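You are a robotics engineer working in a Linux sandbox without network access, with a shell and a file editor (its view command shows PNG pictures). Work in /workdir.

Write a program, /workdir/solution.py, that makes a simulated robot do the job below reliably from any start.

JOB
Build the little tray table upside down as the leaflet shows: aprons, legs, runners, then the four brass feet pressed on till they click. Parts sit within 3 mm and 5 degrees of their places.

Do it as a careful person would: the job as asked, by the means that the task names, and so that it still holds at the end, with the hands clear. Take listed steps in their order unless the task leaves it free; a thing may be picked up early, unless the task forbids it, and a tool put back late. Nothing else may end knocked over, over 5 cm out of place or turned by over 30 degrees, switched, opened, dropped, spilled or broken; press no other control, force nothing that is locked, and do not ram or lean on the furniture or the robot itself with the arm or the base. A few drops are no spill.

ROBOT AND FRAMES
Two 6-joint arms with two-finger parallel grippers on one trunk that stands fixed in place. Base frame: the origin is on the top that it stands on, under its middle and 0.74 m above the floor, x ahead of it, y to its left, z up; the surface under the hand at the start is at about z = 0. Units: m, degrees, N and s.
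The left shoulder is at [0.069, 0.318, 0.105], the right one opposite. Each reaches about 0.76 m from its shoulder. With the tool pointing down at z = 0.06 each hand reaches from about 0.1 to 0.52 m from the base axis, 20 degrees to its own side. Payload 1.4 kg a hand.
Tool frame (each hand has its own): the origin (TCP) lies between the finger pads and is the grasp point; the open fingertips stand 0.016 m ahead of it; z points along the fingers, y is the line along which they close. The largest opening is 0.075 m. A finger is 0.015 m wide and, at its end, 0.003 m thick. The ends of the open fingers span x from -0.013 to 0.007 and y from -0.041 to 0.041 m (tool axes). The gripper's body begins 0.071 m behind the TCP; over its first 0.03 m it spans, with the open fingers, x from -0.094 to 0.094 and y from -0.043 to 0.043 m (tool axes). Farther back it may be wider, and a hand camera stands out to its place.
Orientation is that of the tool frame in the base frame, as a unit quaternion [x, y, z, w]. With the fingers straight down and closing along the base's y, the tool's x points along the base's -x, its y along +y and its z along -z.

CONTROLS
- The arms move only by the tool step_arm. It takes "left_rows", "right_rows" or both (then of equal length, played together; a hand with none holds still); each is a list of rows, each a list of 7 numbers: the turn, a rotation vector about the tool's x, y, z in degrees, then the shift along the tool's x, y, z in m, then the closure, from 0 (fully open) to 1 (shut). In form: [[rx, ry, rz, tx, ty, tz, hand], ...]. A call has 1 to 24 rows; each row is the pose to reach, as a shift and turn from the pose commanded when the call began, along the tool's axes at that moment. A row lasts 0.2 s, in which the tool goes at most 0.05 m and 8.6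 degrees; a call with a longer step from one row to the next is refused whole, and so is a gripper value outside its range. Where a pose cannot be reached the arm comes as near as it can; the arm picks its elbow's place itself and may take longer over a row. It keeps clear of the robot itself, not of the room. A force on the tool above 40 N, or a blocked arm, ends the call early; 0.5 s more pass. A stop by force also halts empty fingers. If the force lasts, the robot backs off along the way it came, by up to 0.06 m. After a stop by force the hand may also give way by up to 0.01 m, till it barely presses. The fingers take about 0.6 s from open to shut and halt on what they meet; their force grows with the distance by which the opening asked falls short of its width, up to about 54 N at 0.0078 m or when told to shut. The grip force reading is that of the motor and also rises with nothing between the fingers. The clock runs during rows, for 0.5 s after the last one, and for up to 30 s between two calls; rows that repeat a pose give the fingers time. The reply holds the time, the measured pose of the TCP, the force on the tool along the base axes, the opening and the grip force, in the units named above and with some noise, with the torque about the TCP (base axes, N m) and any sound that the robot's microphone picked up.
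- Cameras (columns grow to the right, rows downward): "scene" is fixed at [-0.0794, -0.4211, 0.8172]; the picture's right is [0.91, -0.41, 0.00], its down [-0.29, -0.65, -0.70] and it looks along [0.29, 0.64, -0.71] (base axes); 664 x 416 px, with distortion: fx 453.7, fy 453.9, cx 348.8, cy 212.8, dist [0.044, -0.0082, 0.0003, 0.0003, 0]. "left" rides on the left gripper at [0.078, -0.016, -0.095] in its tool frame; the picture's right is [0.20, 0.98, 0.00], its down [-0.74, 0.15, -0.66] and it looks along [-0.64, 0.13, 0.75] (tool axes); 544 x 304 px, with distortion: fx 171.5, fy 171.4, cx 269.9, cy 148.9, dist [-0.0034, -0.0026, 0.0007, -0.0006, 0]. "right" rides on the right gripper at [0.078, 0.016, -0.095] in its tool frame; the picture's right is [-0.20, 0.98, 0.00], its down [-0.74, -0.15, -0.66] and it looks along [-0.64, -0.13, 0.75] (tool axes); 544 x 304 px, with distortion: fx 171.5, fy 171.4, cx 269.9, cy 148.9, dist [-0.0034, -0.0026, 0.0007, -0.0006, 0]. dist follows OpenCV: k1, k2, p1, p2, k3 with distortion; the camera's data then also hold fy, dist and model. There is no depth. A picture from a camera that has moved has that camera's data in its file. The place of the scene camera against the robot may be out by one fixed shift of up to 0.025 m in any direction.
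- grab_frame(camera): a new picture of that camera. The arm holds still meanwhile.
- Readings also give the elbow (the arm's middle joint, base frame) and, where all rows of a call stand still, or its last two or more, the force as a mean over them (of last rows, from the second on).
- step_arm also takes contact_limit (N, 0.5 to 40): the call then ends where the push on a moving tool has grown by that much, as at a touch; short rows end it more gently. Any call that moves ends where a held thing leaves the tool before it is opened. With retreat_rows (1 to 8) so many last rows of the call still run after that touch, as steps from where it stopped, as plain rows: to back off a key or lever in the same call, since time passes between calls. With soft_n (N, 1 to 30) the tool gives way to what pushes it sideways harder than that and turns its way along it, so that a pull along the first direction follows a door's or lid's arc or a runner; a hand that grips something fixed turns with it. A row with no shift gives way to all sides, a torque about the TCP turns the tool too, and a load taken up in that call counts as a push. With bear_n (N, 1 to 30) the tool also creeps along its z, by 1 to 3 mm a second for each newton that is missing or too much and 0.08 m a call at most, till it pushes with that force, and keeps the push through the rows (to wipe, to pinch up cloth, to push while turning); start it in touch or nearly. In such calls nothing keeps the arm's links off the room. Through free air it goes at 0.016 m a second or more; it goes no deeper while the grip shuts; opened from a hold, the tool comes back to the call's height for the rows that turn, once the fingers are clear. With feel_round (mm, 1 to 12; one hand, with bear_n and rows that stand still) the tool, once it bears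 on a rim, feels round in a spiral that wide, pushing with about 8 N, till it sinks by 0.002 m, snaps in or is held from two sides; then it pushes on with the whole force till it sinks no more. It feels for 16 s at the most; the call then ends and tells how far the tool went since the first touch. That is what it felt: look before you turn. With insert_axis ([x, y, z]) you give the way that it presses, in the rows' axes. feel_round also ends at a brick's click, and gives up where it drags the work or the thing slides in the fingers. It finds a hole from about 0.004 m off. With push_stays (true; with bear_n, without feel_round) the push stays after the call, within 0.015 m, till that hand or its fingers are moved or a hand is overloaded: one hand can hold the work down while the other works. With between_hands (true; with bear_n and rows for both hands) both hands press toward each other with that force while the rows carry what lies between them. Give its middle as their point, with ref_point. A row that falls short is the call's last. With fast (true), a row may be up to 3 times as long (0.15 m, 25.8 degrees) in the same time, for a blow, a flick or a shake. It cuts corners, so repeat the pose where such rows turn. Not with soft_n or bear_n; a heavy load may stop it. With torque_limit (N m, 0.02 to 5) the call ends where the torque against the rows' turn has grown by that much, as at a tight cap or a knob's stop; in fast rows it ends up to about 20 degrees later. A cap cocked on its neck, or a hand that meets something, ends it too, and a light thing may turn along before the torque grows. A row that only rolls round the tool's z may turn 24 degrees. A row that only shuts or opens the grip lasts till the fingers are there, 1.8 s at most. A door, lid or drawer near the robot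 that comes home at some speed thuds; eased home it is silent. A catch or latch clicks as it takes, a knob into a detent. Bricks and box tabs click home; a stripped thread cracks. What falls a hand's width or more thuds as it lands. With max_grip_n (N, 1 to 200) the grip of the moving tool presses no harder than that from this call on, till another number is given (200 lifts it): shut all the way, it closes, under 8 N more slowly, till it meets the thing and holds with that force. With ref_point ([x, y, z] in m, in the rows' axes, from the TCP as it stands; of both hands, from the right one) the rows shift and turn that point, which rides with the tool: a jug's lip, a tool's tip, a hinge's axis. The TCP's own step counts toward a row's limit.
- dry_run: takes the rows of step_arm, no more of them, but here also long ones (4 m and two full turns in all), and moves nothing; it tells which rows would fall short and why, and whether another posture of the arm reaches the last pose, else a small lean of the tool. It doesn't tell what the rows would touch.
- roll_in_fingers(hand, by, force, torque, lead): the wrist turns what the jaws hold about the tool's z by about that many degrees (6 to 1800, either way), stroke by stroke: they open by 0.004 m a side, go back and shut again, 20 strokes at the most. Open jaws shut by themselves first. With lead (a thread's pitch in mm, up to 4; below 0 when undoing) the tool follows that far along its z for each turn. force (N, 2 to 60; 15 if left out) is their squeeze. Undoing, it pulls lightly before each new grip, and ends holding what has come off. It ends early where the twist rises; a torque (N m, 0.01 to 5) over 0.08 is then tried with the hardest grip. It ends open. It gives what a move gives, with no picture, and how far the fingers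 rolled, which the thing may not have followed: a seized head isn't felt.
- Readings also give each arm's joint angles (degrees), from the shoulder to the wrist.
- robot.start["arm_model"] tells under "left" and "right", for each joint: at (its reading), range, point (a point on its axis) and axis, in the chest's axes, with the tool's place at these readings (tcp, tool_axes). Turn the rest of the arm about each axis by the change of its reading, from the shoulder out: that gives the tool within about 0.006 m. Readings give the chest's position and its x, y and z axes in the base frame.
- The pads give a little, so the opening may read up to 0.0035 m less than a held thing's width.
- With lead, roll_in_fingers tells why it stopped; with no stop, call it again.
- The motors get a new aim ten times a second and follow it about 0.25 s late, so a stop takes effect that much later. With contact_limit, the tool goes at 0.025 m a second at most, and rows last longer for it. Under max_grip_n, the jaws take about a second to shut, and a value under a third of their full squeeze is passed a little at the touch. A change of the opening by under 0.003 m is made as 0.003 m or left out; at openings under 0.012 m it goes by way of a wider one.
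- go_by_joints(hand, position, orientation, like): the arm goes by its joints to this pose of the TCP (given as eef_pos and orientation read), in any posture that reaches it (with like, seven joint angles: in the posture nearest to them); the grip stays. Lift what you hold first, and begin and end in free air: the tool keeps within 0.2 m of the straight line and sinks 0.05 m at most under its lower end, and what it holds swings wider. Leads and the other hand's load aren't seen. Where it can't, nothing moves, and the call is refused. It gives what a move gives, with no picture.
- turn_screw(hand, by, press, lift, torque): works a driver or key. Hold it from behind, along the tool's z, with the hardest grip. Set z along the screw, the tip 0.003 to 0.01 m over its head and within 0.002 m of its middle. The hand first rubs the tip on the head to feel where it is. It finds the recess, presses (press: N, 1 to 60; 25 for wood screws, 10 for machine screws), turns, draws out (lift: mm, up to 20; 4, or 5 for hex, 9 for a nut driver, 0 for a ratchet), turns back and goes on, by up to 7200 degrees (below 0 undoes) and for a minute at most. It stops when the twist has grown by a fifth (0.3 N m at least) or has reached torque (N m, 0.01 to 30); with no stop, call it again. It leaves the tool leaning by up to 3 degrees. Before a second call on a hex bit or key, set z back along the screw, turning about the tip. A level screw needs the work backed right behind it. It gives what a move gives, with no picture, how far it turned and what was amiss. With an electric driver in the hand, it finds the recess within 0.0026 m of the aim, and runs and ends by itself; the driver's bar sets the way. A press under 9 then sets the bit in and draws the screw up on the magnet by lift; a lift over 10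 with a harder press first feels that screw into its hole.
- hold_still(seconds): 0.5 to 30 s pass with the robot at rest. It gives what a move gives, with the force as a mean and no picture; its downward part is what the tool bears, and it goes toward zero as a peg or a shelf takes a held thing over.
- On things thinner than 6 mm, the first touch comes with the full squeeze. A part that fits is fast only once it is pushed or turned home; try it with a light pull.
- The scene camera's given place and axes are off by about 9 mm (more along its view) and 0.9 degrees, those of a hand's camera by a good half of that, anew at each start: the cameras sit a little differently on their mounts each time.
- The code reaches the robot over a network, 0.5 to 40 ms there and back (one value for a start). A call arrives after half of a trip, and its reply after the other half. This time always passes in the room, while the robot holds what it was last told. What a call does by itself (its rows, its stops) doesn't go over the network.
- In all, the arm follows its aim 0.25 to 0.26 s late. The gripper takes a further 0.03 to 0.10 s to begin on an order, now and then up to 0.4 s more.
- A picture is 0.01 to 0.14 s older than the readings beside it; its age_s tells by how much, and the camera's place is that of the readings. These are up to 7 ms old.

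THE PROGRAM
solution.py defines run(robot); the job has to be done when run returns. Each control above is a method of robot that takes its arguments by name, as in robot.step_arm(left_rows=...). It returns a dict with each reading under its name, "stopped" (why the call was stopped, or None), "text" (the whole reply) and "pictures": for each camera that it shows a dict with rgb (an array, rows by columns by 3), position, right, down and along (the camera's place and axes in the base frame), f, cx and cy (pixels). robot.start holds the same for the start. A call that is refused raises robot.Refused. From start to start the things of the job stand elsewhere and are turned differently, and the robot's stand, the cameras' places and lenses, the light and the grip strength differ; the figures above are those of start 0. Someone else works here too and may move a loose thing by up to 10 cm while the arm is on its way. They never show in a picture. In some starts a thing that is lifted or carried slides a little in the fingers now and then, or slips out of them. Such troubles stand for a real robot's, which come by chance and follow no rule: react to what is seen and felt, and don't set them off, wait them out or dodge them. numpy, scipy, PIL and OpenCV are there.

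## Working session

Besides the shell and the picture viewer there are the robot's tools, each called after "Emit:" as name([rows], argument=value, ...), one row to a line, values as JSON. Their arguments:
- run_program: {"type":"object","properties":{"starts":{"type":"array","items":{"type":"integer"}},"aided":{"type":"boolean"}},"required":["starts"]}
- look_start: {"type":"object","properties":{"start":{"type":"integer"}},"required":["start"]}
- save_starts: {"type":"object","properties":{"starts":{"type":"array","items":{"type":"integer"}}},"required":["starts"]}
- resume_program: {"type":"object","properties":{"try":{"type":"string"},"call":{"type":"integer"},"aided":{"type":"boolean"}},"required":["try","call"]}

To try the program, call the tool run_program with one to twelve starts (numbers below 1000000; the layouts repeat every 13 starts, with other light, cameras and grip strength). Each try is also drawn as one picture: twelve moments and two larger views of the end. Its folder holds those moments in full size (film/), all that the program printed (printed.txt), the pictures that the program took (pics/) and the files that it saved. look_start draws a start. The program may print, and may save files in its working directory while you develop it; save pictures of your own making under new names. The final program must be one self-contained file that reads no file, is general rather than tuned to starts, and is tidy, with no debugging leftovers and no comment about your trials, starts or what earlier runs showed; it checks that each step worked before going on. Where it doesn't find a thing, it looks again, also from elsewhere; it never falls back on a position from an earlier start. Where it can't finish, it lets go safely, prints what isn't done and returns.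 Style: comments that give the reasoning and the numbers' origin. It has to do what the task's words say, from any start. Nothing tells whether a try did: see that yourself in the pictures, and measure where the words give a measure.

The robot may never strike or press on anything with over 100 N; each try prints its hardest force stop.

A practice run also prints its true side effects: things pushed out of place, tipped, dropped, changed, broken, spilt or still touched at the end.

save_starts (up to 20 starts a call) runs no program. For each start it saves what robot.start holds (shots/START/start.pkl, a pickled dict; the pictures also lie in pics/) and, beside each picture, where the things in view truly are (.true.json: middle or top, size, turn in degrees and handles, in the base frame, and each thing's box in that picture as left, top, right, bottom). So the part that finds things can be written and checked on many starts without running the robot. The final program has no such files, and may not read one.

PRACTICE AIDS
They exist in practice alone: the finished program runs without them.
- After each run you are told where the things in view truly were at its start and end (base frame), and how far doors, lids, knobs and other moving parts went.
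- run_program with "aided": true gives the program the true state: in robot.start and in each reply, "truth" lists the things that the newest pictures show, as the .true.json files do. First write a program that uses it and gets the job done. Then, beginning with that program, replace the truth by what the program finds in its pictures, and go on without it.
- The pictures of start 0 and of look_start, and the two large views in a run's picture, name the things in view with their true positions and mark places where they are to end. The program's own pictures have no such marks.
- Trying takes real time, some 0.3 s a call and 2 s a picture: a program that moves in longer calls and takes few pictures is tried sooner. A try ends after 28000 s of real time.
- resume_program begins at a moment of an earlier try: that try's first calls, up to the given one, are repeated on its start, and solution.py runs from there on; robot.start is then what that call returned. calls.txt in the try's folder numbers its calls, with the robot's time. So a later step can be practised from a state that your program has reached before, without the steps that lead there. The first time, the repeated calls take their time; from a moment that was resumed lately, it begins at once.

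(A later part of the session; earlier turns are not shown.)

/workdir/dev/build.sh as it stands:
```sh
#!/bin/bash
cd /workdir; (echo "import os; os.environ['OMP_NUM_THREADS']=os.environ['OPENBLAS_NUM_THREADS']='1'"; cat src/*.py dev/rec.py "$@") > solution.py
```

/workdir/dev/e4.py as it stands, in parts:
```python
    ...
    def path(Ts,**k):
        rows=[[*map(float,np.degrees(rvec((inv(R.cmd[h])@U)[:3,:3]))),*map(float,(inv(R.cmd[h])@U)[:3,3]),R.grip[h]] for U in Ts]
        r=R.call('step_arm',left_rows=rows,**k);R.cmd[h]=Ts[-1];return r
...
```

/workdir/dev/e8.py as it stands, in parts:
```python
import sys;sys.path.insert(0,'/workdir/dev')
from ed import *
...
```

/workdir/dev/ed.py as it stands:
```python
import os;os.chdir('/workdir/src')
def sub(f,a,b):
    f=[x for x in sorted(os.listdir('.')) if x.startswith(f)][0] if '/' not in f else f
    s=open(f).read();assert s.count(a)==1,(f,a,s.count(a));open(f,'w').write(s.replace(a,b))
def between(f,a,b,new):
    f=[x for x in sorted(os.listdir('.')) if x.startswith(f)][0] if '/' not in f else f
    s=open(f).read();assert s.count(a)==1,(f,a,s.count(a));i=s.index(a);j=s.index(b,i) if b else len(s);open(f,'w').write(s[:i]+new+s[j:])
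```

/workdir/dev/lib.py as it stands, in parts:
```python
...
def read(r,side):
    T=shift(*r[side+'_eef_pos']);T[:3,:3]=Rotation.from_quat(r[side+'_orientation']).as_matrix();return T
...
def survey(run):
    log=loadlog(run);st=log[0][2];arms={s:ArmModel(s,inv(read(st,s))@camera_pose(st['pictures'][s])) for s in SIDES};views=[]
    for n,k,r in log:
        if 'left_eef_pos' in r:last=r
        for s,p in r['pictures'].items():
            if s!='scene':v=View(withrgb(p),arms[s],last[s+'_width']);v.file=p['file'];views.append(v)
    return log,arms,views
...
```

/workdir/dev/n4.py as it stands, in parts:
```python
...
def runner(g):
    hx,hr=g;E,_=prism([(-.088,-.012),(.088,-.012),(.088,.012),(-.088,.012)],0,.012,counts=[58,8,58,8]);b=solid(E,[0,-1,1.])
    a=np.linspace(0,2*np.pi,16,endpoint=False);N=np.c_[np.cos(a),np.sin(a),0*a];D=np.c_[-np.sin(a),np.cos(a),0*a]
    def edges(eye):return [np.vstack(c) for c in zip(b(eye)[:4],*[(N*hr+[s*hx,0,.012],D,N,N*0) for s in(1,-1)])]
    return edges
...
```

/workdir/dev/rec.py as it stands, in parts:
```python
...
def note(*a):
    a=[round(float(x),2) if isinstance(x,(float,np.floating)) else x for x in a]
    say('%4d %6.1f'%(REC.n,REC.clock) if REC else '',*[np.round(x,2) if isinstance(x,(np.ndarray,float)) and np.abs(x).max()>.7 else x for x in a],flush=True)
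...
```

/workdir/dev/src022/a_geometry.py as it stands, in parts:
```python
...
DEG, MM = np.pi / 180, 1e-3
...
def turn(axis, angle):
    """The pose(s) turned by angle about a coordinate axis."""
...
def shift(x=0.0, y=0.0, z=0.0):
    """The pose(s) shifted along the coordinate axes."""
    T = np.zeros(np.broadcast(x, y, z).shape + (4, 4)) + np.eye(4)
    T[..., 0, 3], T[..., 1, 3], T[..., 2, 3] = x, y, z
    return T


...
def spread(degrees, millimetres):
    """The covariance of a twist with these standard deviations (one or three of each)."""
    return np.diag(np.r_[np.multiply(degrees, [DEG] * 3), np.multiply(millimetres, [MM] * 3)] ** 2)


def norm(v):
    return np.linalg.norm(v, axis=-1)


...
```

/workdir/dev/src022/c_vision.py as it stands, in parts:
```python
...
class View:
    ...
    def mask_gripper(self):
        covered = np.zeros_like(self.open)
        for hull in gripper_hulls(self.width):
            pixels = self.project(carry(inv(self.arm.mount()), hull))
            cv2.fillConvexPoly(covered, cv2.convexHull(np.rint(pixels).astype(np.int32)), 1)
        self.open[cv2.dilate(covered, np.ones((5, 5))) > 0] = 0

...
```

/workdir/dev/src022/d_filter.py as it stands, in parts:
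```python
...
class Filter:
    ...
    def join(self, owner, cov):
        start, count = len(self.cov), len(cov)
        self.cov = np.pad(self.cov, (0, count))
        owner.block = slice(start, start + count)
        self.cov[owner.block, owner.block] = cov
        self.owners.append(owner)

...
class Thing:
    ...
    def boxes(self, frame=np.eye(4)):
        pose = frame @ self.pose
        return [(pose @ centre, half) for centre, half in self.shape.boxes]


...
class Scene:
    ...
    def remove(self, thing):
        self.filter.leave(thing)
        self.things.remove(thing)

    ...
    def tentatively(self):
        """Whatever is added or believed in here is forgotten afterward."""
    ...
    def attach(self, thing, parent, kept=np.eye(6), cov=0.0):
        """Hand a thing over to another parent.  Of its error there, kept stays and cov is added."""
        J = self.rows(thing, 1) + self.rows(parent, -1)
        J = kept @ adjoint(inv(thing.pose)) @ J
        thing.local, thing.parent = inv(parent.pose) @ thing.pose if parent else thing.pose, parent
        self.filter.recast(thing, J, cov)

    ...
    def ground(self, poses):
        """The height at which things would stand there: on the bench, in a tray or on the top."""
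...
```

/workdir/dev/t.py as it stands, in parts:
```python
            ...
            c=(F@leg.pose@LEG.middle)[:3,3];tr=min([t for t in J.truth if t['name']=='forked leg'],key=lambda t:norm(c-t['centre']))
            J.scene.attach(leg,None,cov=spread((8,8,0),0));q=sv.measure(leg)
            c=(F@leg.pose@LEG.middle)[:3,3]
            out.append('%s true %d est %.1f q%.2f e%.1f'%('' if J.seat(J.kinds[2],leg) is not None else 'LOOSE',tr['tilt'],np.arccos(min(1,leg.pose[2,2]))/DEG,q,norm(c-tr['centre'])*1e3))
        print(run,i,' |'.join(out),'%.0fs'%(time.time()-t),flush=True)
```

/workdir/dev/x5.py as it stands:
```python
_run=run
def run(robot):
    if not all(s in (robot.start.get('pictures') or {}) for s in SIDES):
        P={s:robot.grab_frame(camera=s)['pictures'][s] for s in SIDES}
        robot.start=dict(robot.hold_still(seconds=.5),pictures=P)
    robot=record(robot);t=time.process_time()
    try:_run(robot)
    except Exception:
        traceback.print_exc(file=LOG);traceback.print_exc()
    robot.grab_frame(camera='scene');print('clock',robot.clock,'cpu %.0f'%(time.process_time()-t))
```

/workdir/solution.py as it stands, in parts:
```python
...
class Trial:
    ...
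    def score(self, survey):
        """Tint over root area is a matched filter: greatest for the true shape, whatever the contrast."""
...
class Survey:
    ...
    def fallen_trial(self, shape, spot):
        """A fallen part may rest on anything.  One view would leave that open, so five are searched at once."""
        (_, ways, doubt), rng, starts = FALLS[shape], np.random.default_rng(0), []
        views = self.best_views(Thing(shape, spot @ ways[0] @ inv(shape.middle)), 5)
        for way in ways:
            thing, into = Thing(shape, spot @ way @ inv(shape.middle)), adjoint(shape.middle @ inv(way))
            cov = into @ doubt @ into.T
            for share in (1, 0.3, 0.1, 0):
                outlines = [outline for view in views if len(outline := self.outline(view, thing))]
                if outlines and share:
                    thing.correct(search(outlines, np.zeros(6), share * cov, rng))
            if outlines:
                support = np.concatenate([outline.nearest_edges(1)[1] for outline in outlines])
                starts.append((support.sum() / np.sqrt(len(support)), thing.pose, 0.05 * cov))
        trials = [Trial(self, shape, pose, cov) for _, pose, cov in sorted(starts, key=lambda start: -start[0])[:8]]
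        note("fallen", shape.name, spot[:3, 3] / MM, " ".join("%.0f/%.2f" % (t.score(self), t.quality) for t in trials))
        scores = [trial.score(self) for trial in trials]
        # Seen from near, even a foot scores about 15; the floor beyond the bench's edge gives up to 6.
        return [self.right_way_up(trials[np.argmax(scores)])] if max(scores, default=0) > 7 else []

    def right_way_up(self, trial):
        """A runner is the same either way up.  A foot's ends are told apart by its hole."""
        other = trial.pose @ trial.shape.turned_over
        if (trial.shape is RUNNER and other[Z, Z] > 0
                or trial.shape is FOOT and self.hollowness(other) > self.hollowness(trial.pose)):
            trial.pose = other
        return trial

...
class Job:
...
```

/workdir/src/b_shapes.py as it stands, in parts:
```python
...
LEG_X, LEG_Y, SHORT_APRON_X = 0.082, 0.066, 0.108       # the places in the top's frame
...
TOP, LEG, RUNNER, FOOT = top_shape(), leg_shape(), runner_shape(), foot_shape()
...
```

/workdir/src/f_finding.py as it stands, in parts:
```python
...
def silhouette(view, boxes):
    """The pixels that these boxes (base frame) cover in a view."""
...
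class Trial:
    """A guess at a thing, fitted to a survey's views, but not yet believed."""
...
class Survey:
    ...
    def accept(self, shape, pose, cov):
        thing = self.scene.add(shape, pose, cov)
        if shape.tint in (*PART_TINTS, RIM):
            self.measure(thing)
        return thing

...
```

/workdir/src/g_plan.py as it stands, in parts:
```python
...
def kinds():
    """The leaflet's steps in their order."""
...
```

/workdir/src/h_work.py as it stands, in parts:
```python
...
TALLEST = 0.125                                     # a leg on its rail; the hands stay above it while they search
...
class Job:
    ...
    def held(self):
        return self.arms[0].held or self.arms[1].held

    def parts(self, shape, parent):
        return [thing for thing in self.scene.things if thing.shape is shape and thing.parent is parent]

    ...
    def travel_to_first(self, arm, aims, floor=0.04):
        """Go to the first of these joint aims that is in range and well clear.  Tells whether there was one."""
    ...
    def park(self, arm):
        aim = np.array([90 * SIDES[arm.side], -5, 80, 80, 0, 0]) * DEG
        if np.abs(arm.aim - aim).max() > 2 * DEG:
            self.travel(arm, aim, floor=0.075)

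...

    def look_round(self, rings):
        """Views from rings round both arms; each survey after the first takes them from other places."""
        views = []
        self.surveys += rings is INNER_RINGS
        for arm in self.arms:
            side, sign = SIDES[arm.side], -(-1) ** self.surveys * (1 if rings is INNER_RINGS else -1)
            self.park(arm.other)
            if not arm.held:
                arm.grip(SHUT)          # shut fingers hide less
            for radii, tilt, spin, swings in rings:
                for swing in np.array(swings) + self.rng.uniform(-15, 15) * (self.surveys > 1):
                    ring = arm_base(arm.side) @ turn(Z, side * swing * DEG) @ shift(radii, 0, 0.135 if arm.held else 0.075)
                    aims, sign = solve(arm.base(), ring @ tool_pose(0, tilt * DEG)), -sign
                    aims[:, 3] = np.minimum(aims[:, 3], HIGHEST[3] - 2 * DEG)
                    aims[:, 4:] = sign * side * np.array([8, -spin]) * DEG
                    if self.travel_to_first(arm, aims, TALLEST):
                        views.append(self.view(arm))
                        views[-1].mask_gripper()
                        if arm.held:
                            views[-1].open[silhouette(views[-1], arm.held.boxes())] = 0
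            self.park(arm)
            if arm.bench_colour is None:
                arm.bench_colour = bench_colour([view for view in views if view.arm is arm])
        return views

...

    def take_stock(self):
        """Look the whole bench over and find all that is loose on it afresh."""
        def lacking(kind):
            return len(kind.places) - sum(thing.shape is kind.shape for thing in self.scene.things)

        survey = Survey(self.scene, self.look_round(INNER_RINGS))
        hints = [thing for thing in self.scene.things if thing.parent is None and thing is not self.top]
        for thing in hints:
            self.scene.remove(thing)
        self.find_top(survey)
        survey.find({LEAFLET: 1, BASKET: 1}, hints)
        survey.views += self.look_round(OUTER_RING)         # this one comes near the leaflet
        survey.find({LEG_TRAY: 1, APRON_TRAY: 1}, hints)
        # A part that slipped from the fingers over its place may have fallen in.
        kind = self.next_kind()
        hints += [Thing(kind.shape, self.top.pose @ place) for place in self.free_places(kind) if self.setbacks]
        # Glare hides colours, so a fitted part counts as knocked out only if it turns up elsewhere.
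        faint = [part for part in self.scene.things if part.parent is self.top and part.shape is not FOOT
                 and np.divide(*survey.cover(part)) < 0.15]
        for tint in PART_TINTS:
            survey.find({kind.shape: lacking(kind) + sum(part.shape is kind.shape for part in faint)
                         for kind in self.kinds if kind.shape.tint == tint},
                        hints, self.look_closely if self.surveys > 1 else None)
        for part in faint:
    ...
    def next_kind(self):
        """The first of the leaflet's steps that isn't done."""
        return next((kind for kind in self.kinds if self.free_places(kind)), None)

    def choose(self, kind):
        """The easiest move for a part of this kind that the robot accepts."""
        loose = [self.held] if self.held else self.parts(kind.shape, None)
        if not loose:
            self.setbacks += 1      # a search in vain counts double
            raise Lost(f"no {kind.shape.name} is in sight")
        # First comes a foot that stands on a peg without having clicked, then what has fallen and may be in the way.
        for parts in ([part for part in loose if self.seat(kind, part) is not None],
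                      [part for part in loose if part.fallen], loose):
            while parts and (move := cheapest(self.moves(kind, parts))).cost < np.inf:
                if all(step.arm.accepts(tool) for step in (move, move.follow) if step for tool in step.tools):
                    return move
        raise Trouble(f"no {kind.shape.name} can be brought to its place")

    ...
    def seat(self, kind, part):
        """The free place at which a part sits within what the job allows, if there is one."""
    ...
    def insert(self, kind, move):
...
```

```bash
cd /workdir/dev; cat > e.tmp <<'EOF'
import sys;sys.path.insert(0,'/workdir/dev')
from ed import *
sub('h','''    def take_stock(self):
''','''    def check_stand(self, survey, leg):
        """A falling part may knock a fitted leg askew along its slot.  It is then a loose part again."""
        pose = leg.pose
        with self.scene.tentatively():
            leg.local = shift(z=-1)
            trials = [Trial(survey, LEG, pose @ turn(Y, lean * DEG), spread((0.5, 2, 1), 1)) for lean in (0, -9, 9, -16, 16)]
        best = max(trials, key=clearness)
        note("stand", " ".join("%.2f" % t.quality for t in trials))
        if best.quality > max(trials[0].quality + 0.15, 0.3):
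            self.scene.remove(leg)
            survey.accept(LEG, best.pose, best.cov)

    def take_stock(self):
''')
sub('h','''        # A part that slipped from the fingers over its place may have fallen in.
        kind = self.next_kind()
''','''        for leg in self.parts(LEG, self.top):
            if all(abs((leg.local - runner.local)[X, 3]) > LEG_X for runner in self.parts(RUNNER, self.top)):
                self.check_stand(survey, leg)
        # A part that slipped from the fingers over its place may have fallen in.
        kind = self.next_kind()
''')
sub('h','''                    if self.travel_to_first(arm, aims, TALLEST):
                        views.append(self.view(arm))
                        views[-1].mask_gripper()
                        if arm.held:
                            views[-1].open[silhouette(views[-1], arm.held.boxes())] = 0
''','''                    with contextlib.suppress(Trouble):      # the other views make up for one that is missed
                        if self.travel_to_first(arm, aims, TALLEST):
                            views.append(self.survey_view(arm))
''')
sub('h','''                views.append(self.view(arm))
                views[-1].mask_gripper()
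        self.park(arm)
''','''                views.append(self.survey_view(arm))
        self.park(arm)
''')
sub('h','''    def look_round(self, rings):
''','''    def survey_view(self, arm):
        view = self.view(arm)
        view.mask_gripper()
        if arm.held:
            view.open[silhouette(view, arm.held.boxes())] = 0
        return view

    def look_round(self, rings):
''')
EOF
python3 e.tmp; python3 - <<'EOF'
s=open('t.py').read()
a=s.index("            J.scene.attach(leg,None");b=s.index("        print(run,i")
s=s[:a]+'''            N=[];lib.note=lambda *a:N.append(a[1]);J.check_stand(sv,leg)
            if leg not in J.scene.things:leg=J.scene.things[-1]
            c=(F@leg.pose@LEG.middle)[:3,3]
            out.append('%s true %d est %.1f [%s] e%.1f'%('' if leg.parent else 'RESEAT' if J.seat(J.kinds[2],leg) is not None else 'LOOSE',tr['tilt'],np.arccos(min(1,leg.pose[2,2]))/DEG,N[0],norm(c-tr['centre'])*1e3))
'''+s[b:]
open('t.py','w').write(s)
EOF
cat lib.py | head -30
(timeout 280 python3 t.py 025_start73 025_start71 025_start72 > o1.tmp 2>&1 &  timeout 280 python3 t.py 025_start74 025_start75 022_start62:4,5 > o2.tmp 2>&1; wait); cat o1.tmp o2.tmp
```

```text
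import os
os.environ['OMP_NUM_THREADS']=os.environ['OPENBLAS_NUM_THREADS']='1'
import glob,pickle,time,sys
for _f in sorted(glob.glob('/workdir/src/*.py')): exec(compile(open(_f).read(),_f,'exec'))
np.set_printoptions(precision=4,suppress=True,linewidth=170)
SC=np.r_[[1/DEG]*3,[1e3]*3]
def read(r,side):
    T=shift(*r[side+'_eef_pos']);T[:3,:3]=Rotation.from_quat(r[side+'_orientation']).as_matrix();return T
def sheet(name,ims,cols):
    H=max(i.shape[0] for i in ims);W=max(i.shape[1] for i in ims)
    ims=[cv2.copyMakeBorder(i,0,H-i.shape[0],0,W-i.shape[1],0) for i in ims]
    while len(ims)%cols: ims.append(ims[0]*0)
    cv2.imwrite(name,np.vstack([np.hstack(ims[i:i+cols]) for i in range(0,len(ims),cols)])[...,::-1])
def draw(v,fits,sc=2,text='',mask=True):
    im=cv2.resize(np.clip(v.rgb,0,255).astype(np.uint8),None,fx=sc,fy=sc,interpolation=cv2.INTER_CUBIC)
    if mask: cv2.drawContours(im,cv2.findContours(cv2.resize(v.open,None,fx=sc,fy=sc,interpolation=cv2.INTER_NEAREST),cv2.RETR_LIST,cv2.CHAIN_APPROX_NONE)[0],-1,(0,160,255),1)
    for f in fits:
        if f.points:
            for u,w in zip(f.outline.pixel,f.support): cv2.circle(im,tuple(((u+.5)*sc*16-8).astype(int)),12,(0,255,0) if w>0.3 else (255,0,255),-1,cv2.LINE_AA,4)
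    cv2.putText(im,text,(3,16),0,.55,(0,0,0),3);cv2.putText(im,text,(3,16),0,.55,(255,255,0),1)
    return im
def loadlog(run):
    d=f'/workdir/runs/{run}';f=open(d+'/log.pkl','rb');log=[]
    while True:
        try:log.append(pickle.load(f))
        except EOFError:break
    files=sorted(glob.glob(d+'/pics/*.png'),key=lambda p:int(os.path.basename(p).split('_')[0]));by={}
    for p in files:by.setdefault(os.path.basename(p)[:-4].split('_')[1],[]).append(p)
    for n,k,r in log:
        for c,p in r['pictures'].items():
025_start73 1 LOOSE true 16 est 15.8 [0.00 0.47 0.00 0.48 0.00] e0.9 6s
025_start73 2 LOOSE true 16 est 15.7 [0.00 0.46 0.06 0.46 0.00] e1.2 7s
025_start73 3 LOOSE true 16 est 15.7 [0.00 0.56 0.00 0.58 0.00] e1.3 6s
025_start73 4 LOOSE true 16 est 15.9 [0.00 0.48 0.00 0.48 0.00] e0.7 | true 0 est 0.3 [0.40 0.00 0.00 0.00 0.00] e1.6 | true 0 est 0.1 [0.61 0.16 0.00 0.00 0.00] e1.8 | true 0 est 0.1 [0.45 0.07 0.15 0.00 0.00] e1.6 10s
025_start71 2  true 0 est 0.6 [0.26 0.08 0.00 0.00 0.00] e2.0 | true 0 est 0.4 [0.46 0.06 0.00 0.06 0.00] e2.9 | true 0 est 0.2 [0.20 0.00 0.00 0.07 0.00] e1.2 | true 0 est 0.2 [0.44 0.15 0.26 0.00 0.00] e0.9 8s
025_start72 1  true 0 est 0.1 [0.57 0.08 0.07 0.00 0.00] e0.9 | true 0 est 0.2 [0.32 0.15 0.14 0.08 0.18] e1.0 | true 0 est 0.5 [0.54 0.25 0.26 0.18 0.16] e0.7 9s
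025_start72 3  true 0 est 0.1 [0.64 0.13 0.63 0.00 0.00] e0.8 | true 0 est 0.2 [0.34 0.17 0.13 0.10 0.12] e1.0 | true 0 est 0.4 [0.52 0.20 0.37 0.00 0.24] e0.7 | true 0 est 0.7 [0.56 0.37 0.21 0.09 0.08] e2.2 10s
025_start72 4  true 0 est 0.1 [0.51 0.32 0.10 0.06 0.07] e0.8 | true 0 est 0.2 [0.42 0.51 0.18 0.07 0.00] e1.0 | true 0 est 0.4 [0.48 0.08 0.25 0.07 0.00] e0.8 | true 0 est 0.7 [0.49 0.37 0.30 0.06 0.09] e2.2 10s
025_start74 2  true 0 est 0.4 [0.59 0.08 0.10 0.00 0.00] e0.8 | true 0 est 0.3 [0.62 0.07 0.41 0.00 0.00] e0.8 7s
025_start74 3  true 0 est 0.4 [0.54 0.07 0.15 0.08 0.07] e0.8 | true 0 est 0.3 [0.58 0.15 0.07 0.00 0.00] e0.7 | true 0 est 0.1 [0.67 0.10 0.13 0.08 0.10] e1.1 | true 0 est 0.6 [0.59 0.40 0.25 0.26 0.13] e1.1 10s
025_start75 1  true 0 est 0.3 [0.54 0.00 0.00 0.00 0.00] e0.3 5s
025_start75 2  true 0 est 0.2 [0.57 0.08 0.23 0.08 0.07] e0.3 | true 0 est 0.4 [0.35 0.20 0.21 0.09 0.08] e0.7 6s
025_start75 3  true 0 est 0.3 [0.60 0.49 0.44 0.00 0.00] e0.3 | true 0 est 0.4 [0.46 0.16 0.17 0.04 0.00] e0.7 | true 0 est 0.5 [0.65 0.11 0.21 0.00 0.08] e1.0 | true 0 est 0.3 [0.60 0.06 0.00 0.00 0.00] e0.6 9s
025_start75 4  true 0 est 0.3 [0.61 0.09 0.25 0.00 0.00] e0.3 | true 0 est 0.4 [0.55 0.17 0.14 0.08 0.09] e1.3 | true 0 est 0.5 [0.53 0.42 0.16 0.07 0.06] e1.0 | true 0 est 0.2 [0.64 0.48 0.56 0.00 0.00] e0.6 10s
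022_start62 4  true 0 est 0.4 [0.66 0.66 0.17 0.07 0.09] e0.5 | true 0 est 0.4 [0.62 0.35 0.23 0.00 0.00] e1.2 | true 0 est 0.4 [0.53 0.21 0.23 0.07 0.08] e1.4 | true 0 est 0.5 [0.60 0.31 0.28 0.00 0.00] e1.1 10s
022_start62 5  true 0 est 0.4 [0.66 0.66 0.00 0.00 0.00] e0.5 | true 0 est 0.4 [0.59 0.20 0.50 0.00 0.08] e1.2 | true 0 est 0.4 [0.50 0.23 0.14 0.00 0.00] e1.4 | true 0 est 0.5 [0.56 0.12 0.18 0.09 0.10] e1.1 10s
```

```bash
cd /workdir/dev; cat > e.tmp <<'EOF'
import sys;sys.path.insert(0,'/workdir/dev')
from ed import *
sub('h','''        # First comes a foot that stands on a peg without having clicked, then what has fallen and may be in the way.
''','''        # First comes a foot that stands on a peg without having clicked, then what may be in the way.
''')
sub('h','''[part for part in loose if part.fallen], loose):''','''[part for part in loose if part.fallen or self.scene.ground(part.pose) > 0.01], loose):''')
EOF
python3 e.tmp; W=200 ./S 025_start71 | cut -c1-200 | tail -62; cat y9.py y11.py mkres.py
```

```text
  84  151.3 found runner [202.26  92.58   9.91] [-0.61 -0.08  9.98] 0.74 0.74 90.64 False
  84  151.3 MOVE long apron right  [ 302.42 -528.94    5.12] [ 0. 66. 11.] final 1.64 [   7.85    0.   -179.83  -40.61   -0.    -28.96] 16.0
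 107  217.7 MOVE long apron right  [ 346.18 -527.97    4.51] [  0. -66.  11.] final 2.95 [  23.49    0.   -178.46  -37.86   -0.    -29.51] 16.0
 130  254.0 MOVE short apron right  [ 256.95 -530.38    5.58] [108.   0.  11.] final 3.38 [   7.85    0.   -179.83    1.39    0.    -28.96] 16.0
 155  293.9 MOVE short apron right  [ 212.34 -532.68    4.81] [-108.    0.   11.] final 7.88 [  31.26    0.   -177.27    5.47    0.    -29.59] 16.0
 180  334.8 MOVE leg right  [314.11 -11.64   4.74] [ 82. -66.  11.] final 0.55 [ -0.    0.  -30.   -0.    0.  -73.5] 30.0
 192  356.0 DROPPED leg 1 19 [291.15 -16.93  59.61]
 193  356.9 SETBACK slipped (injected)
 279  543.5 fallen leg [308. -74.  26.] 50/0.43 50/0.43 49/0.42 17/0.15 6/0.05 37/0.32 8/0.08 24/0.21
 292  604.1 fallen leg [320. -10.  26.] 24/0.30 5/0.08 0/0.14 12/0.15 6/0.07 6/0.07 0/0.00 0/0.00
 292  604.1 found leg [315.51 -23.2   31.19] [ 9.74  0.03 -2.28] 0.43 0.79 62.38 False
 292  604.1 TRUTH forked leg [0.321, -0.077, 0.018] 103 err [ 0. -1. -1.] tilt 103 
 292  604.1 MOVE leg right  [316.01 -23.6   30.26]   32.47 [  0.    65.     0.   -12.24   0.   -79.21] 30.0
 303  653.3 MOVE leg right held [313.7  -23.8   66.51] [260.27   0.15   5.06]  12.97 [  0.2   65.13   0.28 -11.81  -0.16 -79.07] 0.0
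 307  672.7 put [-0.16 -0.51  0.34  0.39  0.62  7.51]
 308  676.9 put [-0.15  0.05  0.12  0.24  0.06 -2.39]
 311  681.0 MOVE leg right  [260.45  -0.02   2.67] [ 82. -66.  11.] final 0.22 [  0.    0.  180.   -0.    0.  -73.5] 30.0
 337  729.9 MOVE leg right  [314.88  58.23   5.12] [82. 66. 11.] final 0.74 [  0.  -10.    0.   -0.    0.  -73.5] 30.0
 362  772.4 MOVE leg right  [316.35 128.53   4.41] [-82.  66.  11.] final 2.38 [  0.  -25.    0.   -0.    0.  -73.5] 30.0
 387  814.5 MOVE leg left  [316.01 198.47   6.53] [240.  40.   5.]  3.53 [  0.    5.    0.   -0.    0.  -73.5] 30.0
 401  845.3 MOVE leg left held [314.41 198.95  44.18] [240.  40.   5.]  3.51 [ -0.29   4.93  -0.09   0.17   0.01 -71.8 ] 30.0
 404  853.4 put [-0.28 -0.2   0.3   0.66 -0.32  8.73]
 405  857.6 put [-0.29 -0.09 -0.15 -0.04 -1.42  0.26]
 409  861.5 MOVE leg right  [239.96  38.58   5.26] [-82. -66.  11.] final 1.46 [   7.2     0.95 -164.85   -0.      0.    -73.5 ] 30.0
 464  962.5 MOVE runner right  [201.3   93.21  10.99] [ 82.   0. 107.] final 0.84 [  0.    -5.     0.    17.39   0.   -18.46] 36.0
 478  987.9  !! step_arm thud None
 478  987.9 DROPPED runner 8 17 [227.69 -49.76 198.25]
 479  988.8 SETBACK slipped (injected)
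 565 1177.0 fallen runner [154.  -4.  11.] 100/0.66 100/0.66 100/0.66 100/0.66 100/0.66 100/0.66 99/0.65 100/0.66
 577 1231.2 fallen foot [108. 118.  11.] 13/0.65 11/0.51 9/0.42 9/0.44 9/0.43 8/0.38 10/0.49 9/0.41
 577 1231.2 MOVE runner right  [151.4   -4.9   13.18] [ 82.   0. 107.] final 0.96 [  0.    10.     0.    13.22   0.   -18.8 ] 36.0
 606 1291.9 MOVE runner right  [ 131.6  -519.29   12.69] [-82.   0. 107.] final 6.82 [ 15.69   0.   179.32   7.22   0.   -18.8 ] 36.0
 630 1333.0 MOVE foot right  [ 373.22 -101.36   -0.03] [ 82.  66. 119.] final 2.55 [  11.77    4.88 -134.58    1.96    1.96  -19.3 ] 30.0
 643 1358.3  !! step_arm thud None
 643 1358.3 DROPPED foot 13 36 [ 296.69 -180.1   293.42]
 644 1359.3 SETBACK slipped (injected)
 727 1540.4 fallen foot [ 214. -192.   26.] 6/0.42 7/0.48 7/0.45 5/0.37 3/0.18 2/0.16 2/0.11 1/0.07
 727 1540.4 found foot [ 209.06 -193.3    25.5 ] [-10.     0.     0.02] 0.48 0.25 7.31 False
 727 1540.4 TRUTH brass foot [0.227, -0.19, 0.027] 88 err [ 0. -0. -3.] tilt 90 
 727 1540.4 MOVE foot right  [ 209.36 -193.7    24.48] [ 231.72 -213.7    24.48]  133.01 [-73.74 -49.38  86.03  24.64  -1.04  -9.7 ] 0.0
 736 1592.8 shoved 6 [ 28.24 -29.34  -8.54] [ 22.36 -20.     0.  ] [-1.3, -0.6, -1.4]
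 823 1781.8 fallen foot [366. -20.  11.] 14/0.59 17/0.72 12/0.51 12/0.51 12/0.49 12/0.48 10/0.41 11/0.45
 834 1817.3 fallen foot [ 222. -204.   26.] 7/0.48 8/0.58 8/0.56 7/0.49 5/0.37 4/0.29 2/0.15 2/0.15
 834 1817.3 found foot [ 214.64 -206.51   27.01] [-10.     0.     0.01] 0.58 0.21 8.25 False
 834 1817.3 TRUTH brass foot [0.233, -0.202, 0.027] 88 err [-0. -0.  1.] tilt 90 
 834 1817.3 MOVE foot right  [ 214.86 -206.25   27.64] [ 191.04 -188.01   27.64]  105.5 [-76.96 -46.53  88.63  14.14 -19.03 -19.83] 0.0
 845 1875.7 shoved 0 [-26.78  22.65  -0.16] [-23.82  18.23   0.  ] [3.1, -0.1, 0.1]
 931 2063.6 fallen foot [ 200. -192.   26.] 6/0.67 5/0.61 4/0.50 4/0.44 3/0.36 3/0.31 1/0.17 2/0.24
 942 2101.8 fallen foot [ 178. -236.  125.] 0/0.00 0/0.00 0/0.00 0/0.00 0/0.00 0/0.00 0/0.00 0/0.00
 953 2135.8 fallen foot [ 202. -262.  125.] 0/0.00 0/0.00 0/0.00 0/0.00 0/0.00 0/0.00 0/0.00 0/0.00
 964 2179.2 fallen foot [ 202. -216.   50.] 1/0.07 0/0.00 0/0.00 0/0.00 0/0.00 0/0.06 0/0.07 0/0.00
 964 2179.2 TRUTH brass foot [0.212, -0.193, 0.027] 86 err [164. 176. -18.] tilt 0 MISSED
 964 2179.2 MOVE foot left  [267.58 213.05   5.46] [-82.  66. 119.] final 3.32 [ 19.61 -19.61  88.44  -0.     6.76 -19.54] 30.0
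 992 2238.2 MOVE foot right  [366.23 -19.75   2.73] [ 82.  66. 119.] final 4.79 [ -3.27  -4.26 -74.95   0.36  -1.35 -18.96] 30.0
1009 2277.9 SETBACK the fingers missed a foot
1095 2466.3 fallen foot [ 96. 114.  11.] 12/0.74 5/0.31 8/0.45 7/0.44 9/0.52 7/0.42 9/0.53 8/0.45
1107 2511.1 fallen foot [ 196. -194.   26.] 2/0.22 3/0.36 4/0.47 3/0.30 3/0.31 2/0.22 2/0.25 2/0.18
1118 2544.4 fallen foot [ 232. -248.  125.] 0/0.00 0/0.00 0/0.00 0/0.00 0/0.00 0/0.00 0/0.00 0/0.00
1129 2584.6 fallen foot [ 206. -168.  125.] 0/0.00 0/0.00 0/0.00 0/0.00 0/0.00 0/0.00 0/0.00 0/0.00
1129 2584.6 TRUTH brass foot [0.212, -0.193, 0.027] 86 err [-35.  19.  98.] tilt 0 MISSED
1129 2584.6 GIVEN UP
# practice only: stop after the kind that is due at the beginning
_step=Job.step
def step(self,kind):
    self.first=getattr(self,'first',kind)
    if kind is not self.first or self.setbacks>4:self.setbacks=99;return
    _step(self,kind)
Job.step=step
# practice only: cut hopeless tries short
_step2=Job.step
def step(self,kind):
    if self.setbacks>5 or REC.clock>2300:note('GIVEN UP');self.setbacks=99;return
    _step2(self,kind)
Job.step=step
# mkres.py run i : a driver that begins with the state of that survey
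from rs import *
import base64,zlib
st=states(sys.argv[1])[int(sys.argv[2])][0];print('call',st['n'])
open('y10.py','w').write('''import base64,zlib
ST=pickle.loads(zlib.decompress(base64.b64decode(%r)))
def wake(J):
    ALL={s.name:s for s in SEARCHES};own=J.scene.filter.owners
    for a,d in zip(J.arms,ST['arms']):a.errors,a.bench_colour=d['errors'],d['bench_colour']
    for n,P,par in ST['things']:J.scene.add(ALL[n],P,np.eye(6))
    for t,(n,P,par) in zip(own[2:],ST['things']):t.parent=None if par is None else own[par]
    J.scene.filter.cov=ST['cov'];J.setbacks=ST['setbacks'];J.top=J.parts(TOP,None)[0];J.surveys=1
    J.recover(Trouble())
Job.wake=wake
'''%base64.b64encode(zlib.compress(pickle.dumps(st))))
```

```bash
cd /workdir/dev; cat > e.tmp <<'EOF'
import sys;sys.path.insert(0,'/workdir/dev')
from ed import *
sub('f','''        scores = [trial.score(self) for trial in trials]
        # Seen from near, even a foot scores about 15; the floor beyond the bench's edge gives up to 6.
        return [self.right_way_up(trials[np.argmax(scores)])] if max(scores, default=0) > 7 else []
''','''        # Seen from near, a foot scores 6 to 30; the floor beyond the bench's edge gives up to 6, but fits poorly.
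        scores = {trial: score for trial in trials if (score := trial.score(self)) > (3 if trial.quality > 0.6 else 7)}
        return [self.right_way_up(max(scores, key=scores.get))] if scores else []
''')
EOF
python3 e.tmp; cat > y12.py <<'EOF'
# practice only: stop once a part has gone in
_tick=Job.tick_off
def tick_off(self,*a):
    _tick(self,*a);self.setbacks=99
Job.tick_off=tick_off
_step=Job.step
def step(self,kind):
    if self.setbacks>4:self.setbacks=99;return
    _step(self,kind)
Job.step=step
EOF
python3 mkres.py 025_start70 2; cd ..; bash dev/build.sh dev/slip.py dev/y12.py dev/y10.py dev/x5.py; python3 -m py_compile solution.py; sed -n 338,348p runs/025_start70/calls.txt | cut -c1-150
```

```text
call 344
338 697.8 s step_arm
339 697.8 s grab_frame
340 699.8 s step_arm
341 704.0 s step_arm
342 704.9 s step_arm
343 705.8 s step_arm
344 708.1 s step_arm
345 709.0 s step_arm
346 711.4 s step_arm
347 711.4 s grab_frame
348 714.9 s step_arm
```

Emit:
resume_program(try="025_start70", call=344, aided=true)

```text
start 70: the program ran to its end; ended at 1025 s after 135 calls; force stops 0; side effects: none; picture: runs/026_start70/film.png
truly, at the start (base frame, m): tray table top middle [0.295, 0.13, 0.009], turned -90.0 degrees; long apron middle [0.36, -0.165, 0.021], turned -90.0 degrees; short apron middle [0.27, -0.165, 0.021], turned -90.0 degrees; foot runner middle [0.222, 0.423, 0.017], turned 3.0 degrees; long apron middle [0.405, -0.165, 0.021], turned -90.0 degrees; short apron middle [0.315, -0.165, 0.021], turned -90.0 degrees; foot runner middle [0.171, -0.036, 0.018], turned 170.0 degrees; forked leg middle [0.375, 0.55, 0.064], turned -90.0 degrees; forked leg middle [0.375, 0.48, 0.064], turned -90.0 degrees; forked leg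 middle [0.375, 0.41, 0.064], turned -90.0 degrees; forked leg middle [0.375, 0.34, 0.064], turned -90.0 degrees; brass foot middle [0.45, 0.531, 0.007], turned -78.0 degrees; brass foot middle [0.474, 0.447, 0.007], turned 92.0 degrees; brass foot middle [0.28, 0.363, 0.012], turned 137.0 degrees; brass foot middle [0.469, 0.374, 0.007], turned -176.0 degrees; patchwork cloth middle [0.329, -0.433, 0.024], its own corners [[0.332, -0.445, 0.006], [0.3, -0.549, 0.006], [0.359, -0.396, 0.031], [0.298, -0.38, 0.014]], 15% lying open
truly, at the end (base frame, m): tray table top middle [0.295, 0.13, 0.009], turned -90.0 degrees; long apron middle [0.361, 0.13, 0.027], turned -90.0 degrees; short apron middle [0.294, 0.022, 0.027], turned -180.0 degrees; foot runner middle [0.222, 0.423, 0.017], turned 3.0 degrees; long apron middle [0.229, 0.13, 0.027], turned -90.0 degrees; short apron middle [0.295, 0.238, 0.027], turned 0.0 degrees; foot runner middle [0.173, -0.028, 0.014], turned 176.0 degrees; forked leg middle [0.375, 0.55, 0.064], turned -90.0 degrees; forked leg middle [0.375, 0.48, 0.064], turned -90.0 degrees; forked leg middle [0.23, 0.049, 0.07], turned -90.0 degrees; forked leg middle [0.361, 0.211, 0.07], turned 90.0 degrees; brass foot middle [0.45, 0.531, 0.007], turned -78.0 degrees; brass foot middle [0.474, 0.447, 0.007], turned 92.0 degrees; brass foot middle [0.28, 0.363, 0.012], turned 137.0 degrees; brass foot middle [0.469, 0.374, 0.007], turned -176.0 degrees; flat bamboo basket middle [0.305, -0.445, 0.018], turned -90.0 degrees
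Not fitted: 2 x leg, 2 x runner, 4 x foot
clock 1024.9 cpu 144
```

```bash
cd /workdir/dev; W=200 ./S 026_start70 | cut -c1-200; grep -n "over part\|at part\|check\|seen\|down\|released" ../runs/026_start70/log.txt | cut -c1-160 | tail -30
```

```text
  73  841.5 stand 0.61 0.61 0.07 0.00 0.00
  83  887.0 fallen leg [260. 524.  11.] 60/0.57 61/0.57 61/0.57 61/0.57 61/0.57 61/0.57 59/0.56 52/0.49
  83  887.0 found leg [211.37 550.07  16.77] [ 0.04 10.   -0.22] 0.57 0.76 61.22 False
  83  887.0 TRUTH forked leg [0.272, 0.52, 0.016] 92 err [ 2.  1. -0.] tilt 91 
  83  887.0 TRUTH foot runner [0.173, -0.028, 0.014] 26 err [-1.  0. -1.] tilt 25 
  83  887.0 MOVE leg left  [211.25 549.98  16.87]   16.9 [ 69.28 -69.28  69.28  -0.     8.   -20.  ] 34.0
  94  934.0 MOVE leg left held [211.38 549.47  54.33] [ 350. -150.  100.] hand over 8.52 [ 69.19 -69.33  69.49  -0.06   7.71 -19.82] 0.0
22:  86  920.9 check leg 176 0.55 True 0.83 2723.0
26:  89  926.9 check leg 139 0.5 True 0.87 2572.0
27:  89  926.9 over part [0.0785 0.0205]
31:  91  931.0 at part [-0.2116 -0.0151 -0.2619]
39: 100  956.8 check leg 148 0.25 False 0.67 1214.0
43: 104  967.8 check leg 125 0.52 True 0.6 1646.0
44: 104  967.8 over part [-0.09 -1.07]
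48: 106  972.0 at part [0.3378 0.4973 0.0501]
59: 118  998.4 seen 0 [-0.22 -0.2   0.14 -0.04 -1.43 33.97]
63: 120 1002.0 seen 0 [ 0.06 -0.18  0.02  0.47  0.04 34.4 ]
69: 123 1009.3 down [ 0.0489  0.1487 -0.0329 -0.4572  0.036   0.28  ] 0.32
73: 128 1015.7 check leg 111 0.3 False 0.94 950.0
74: 128 1015.7 released [ 0.0503  0.1499 -0.026  -0.4502  0.0558  0.2929] True
```

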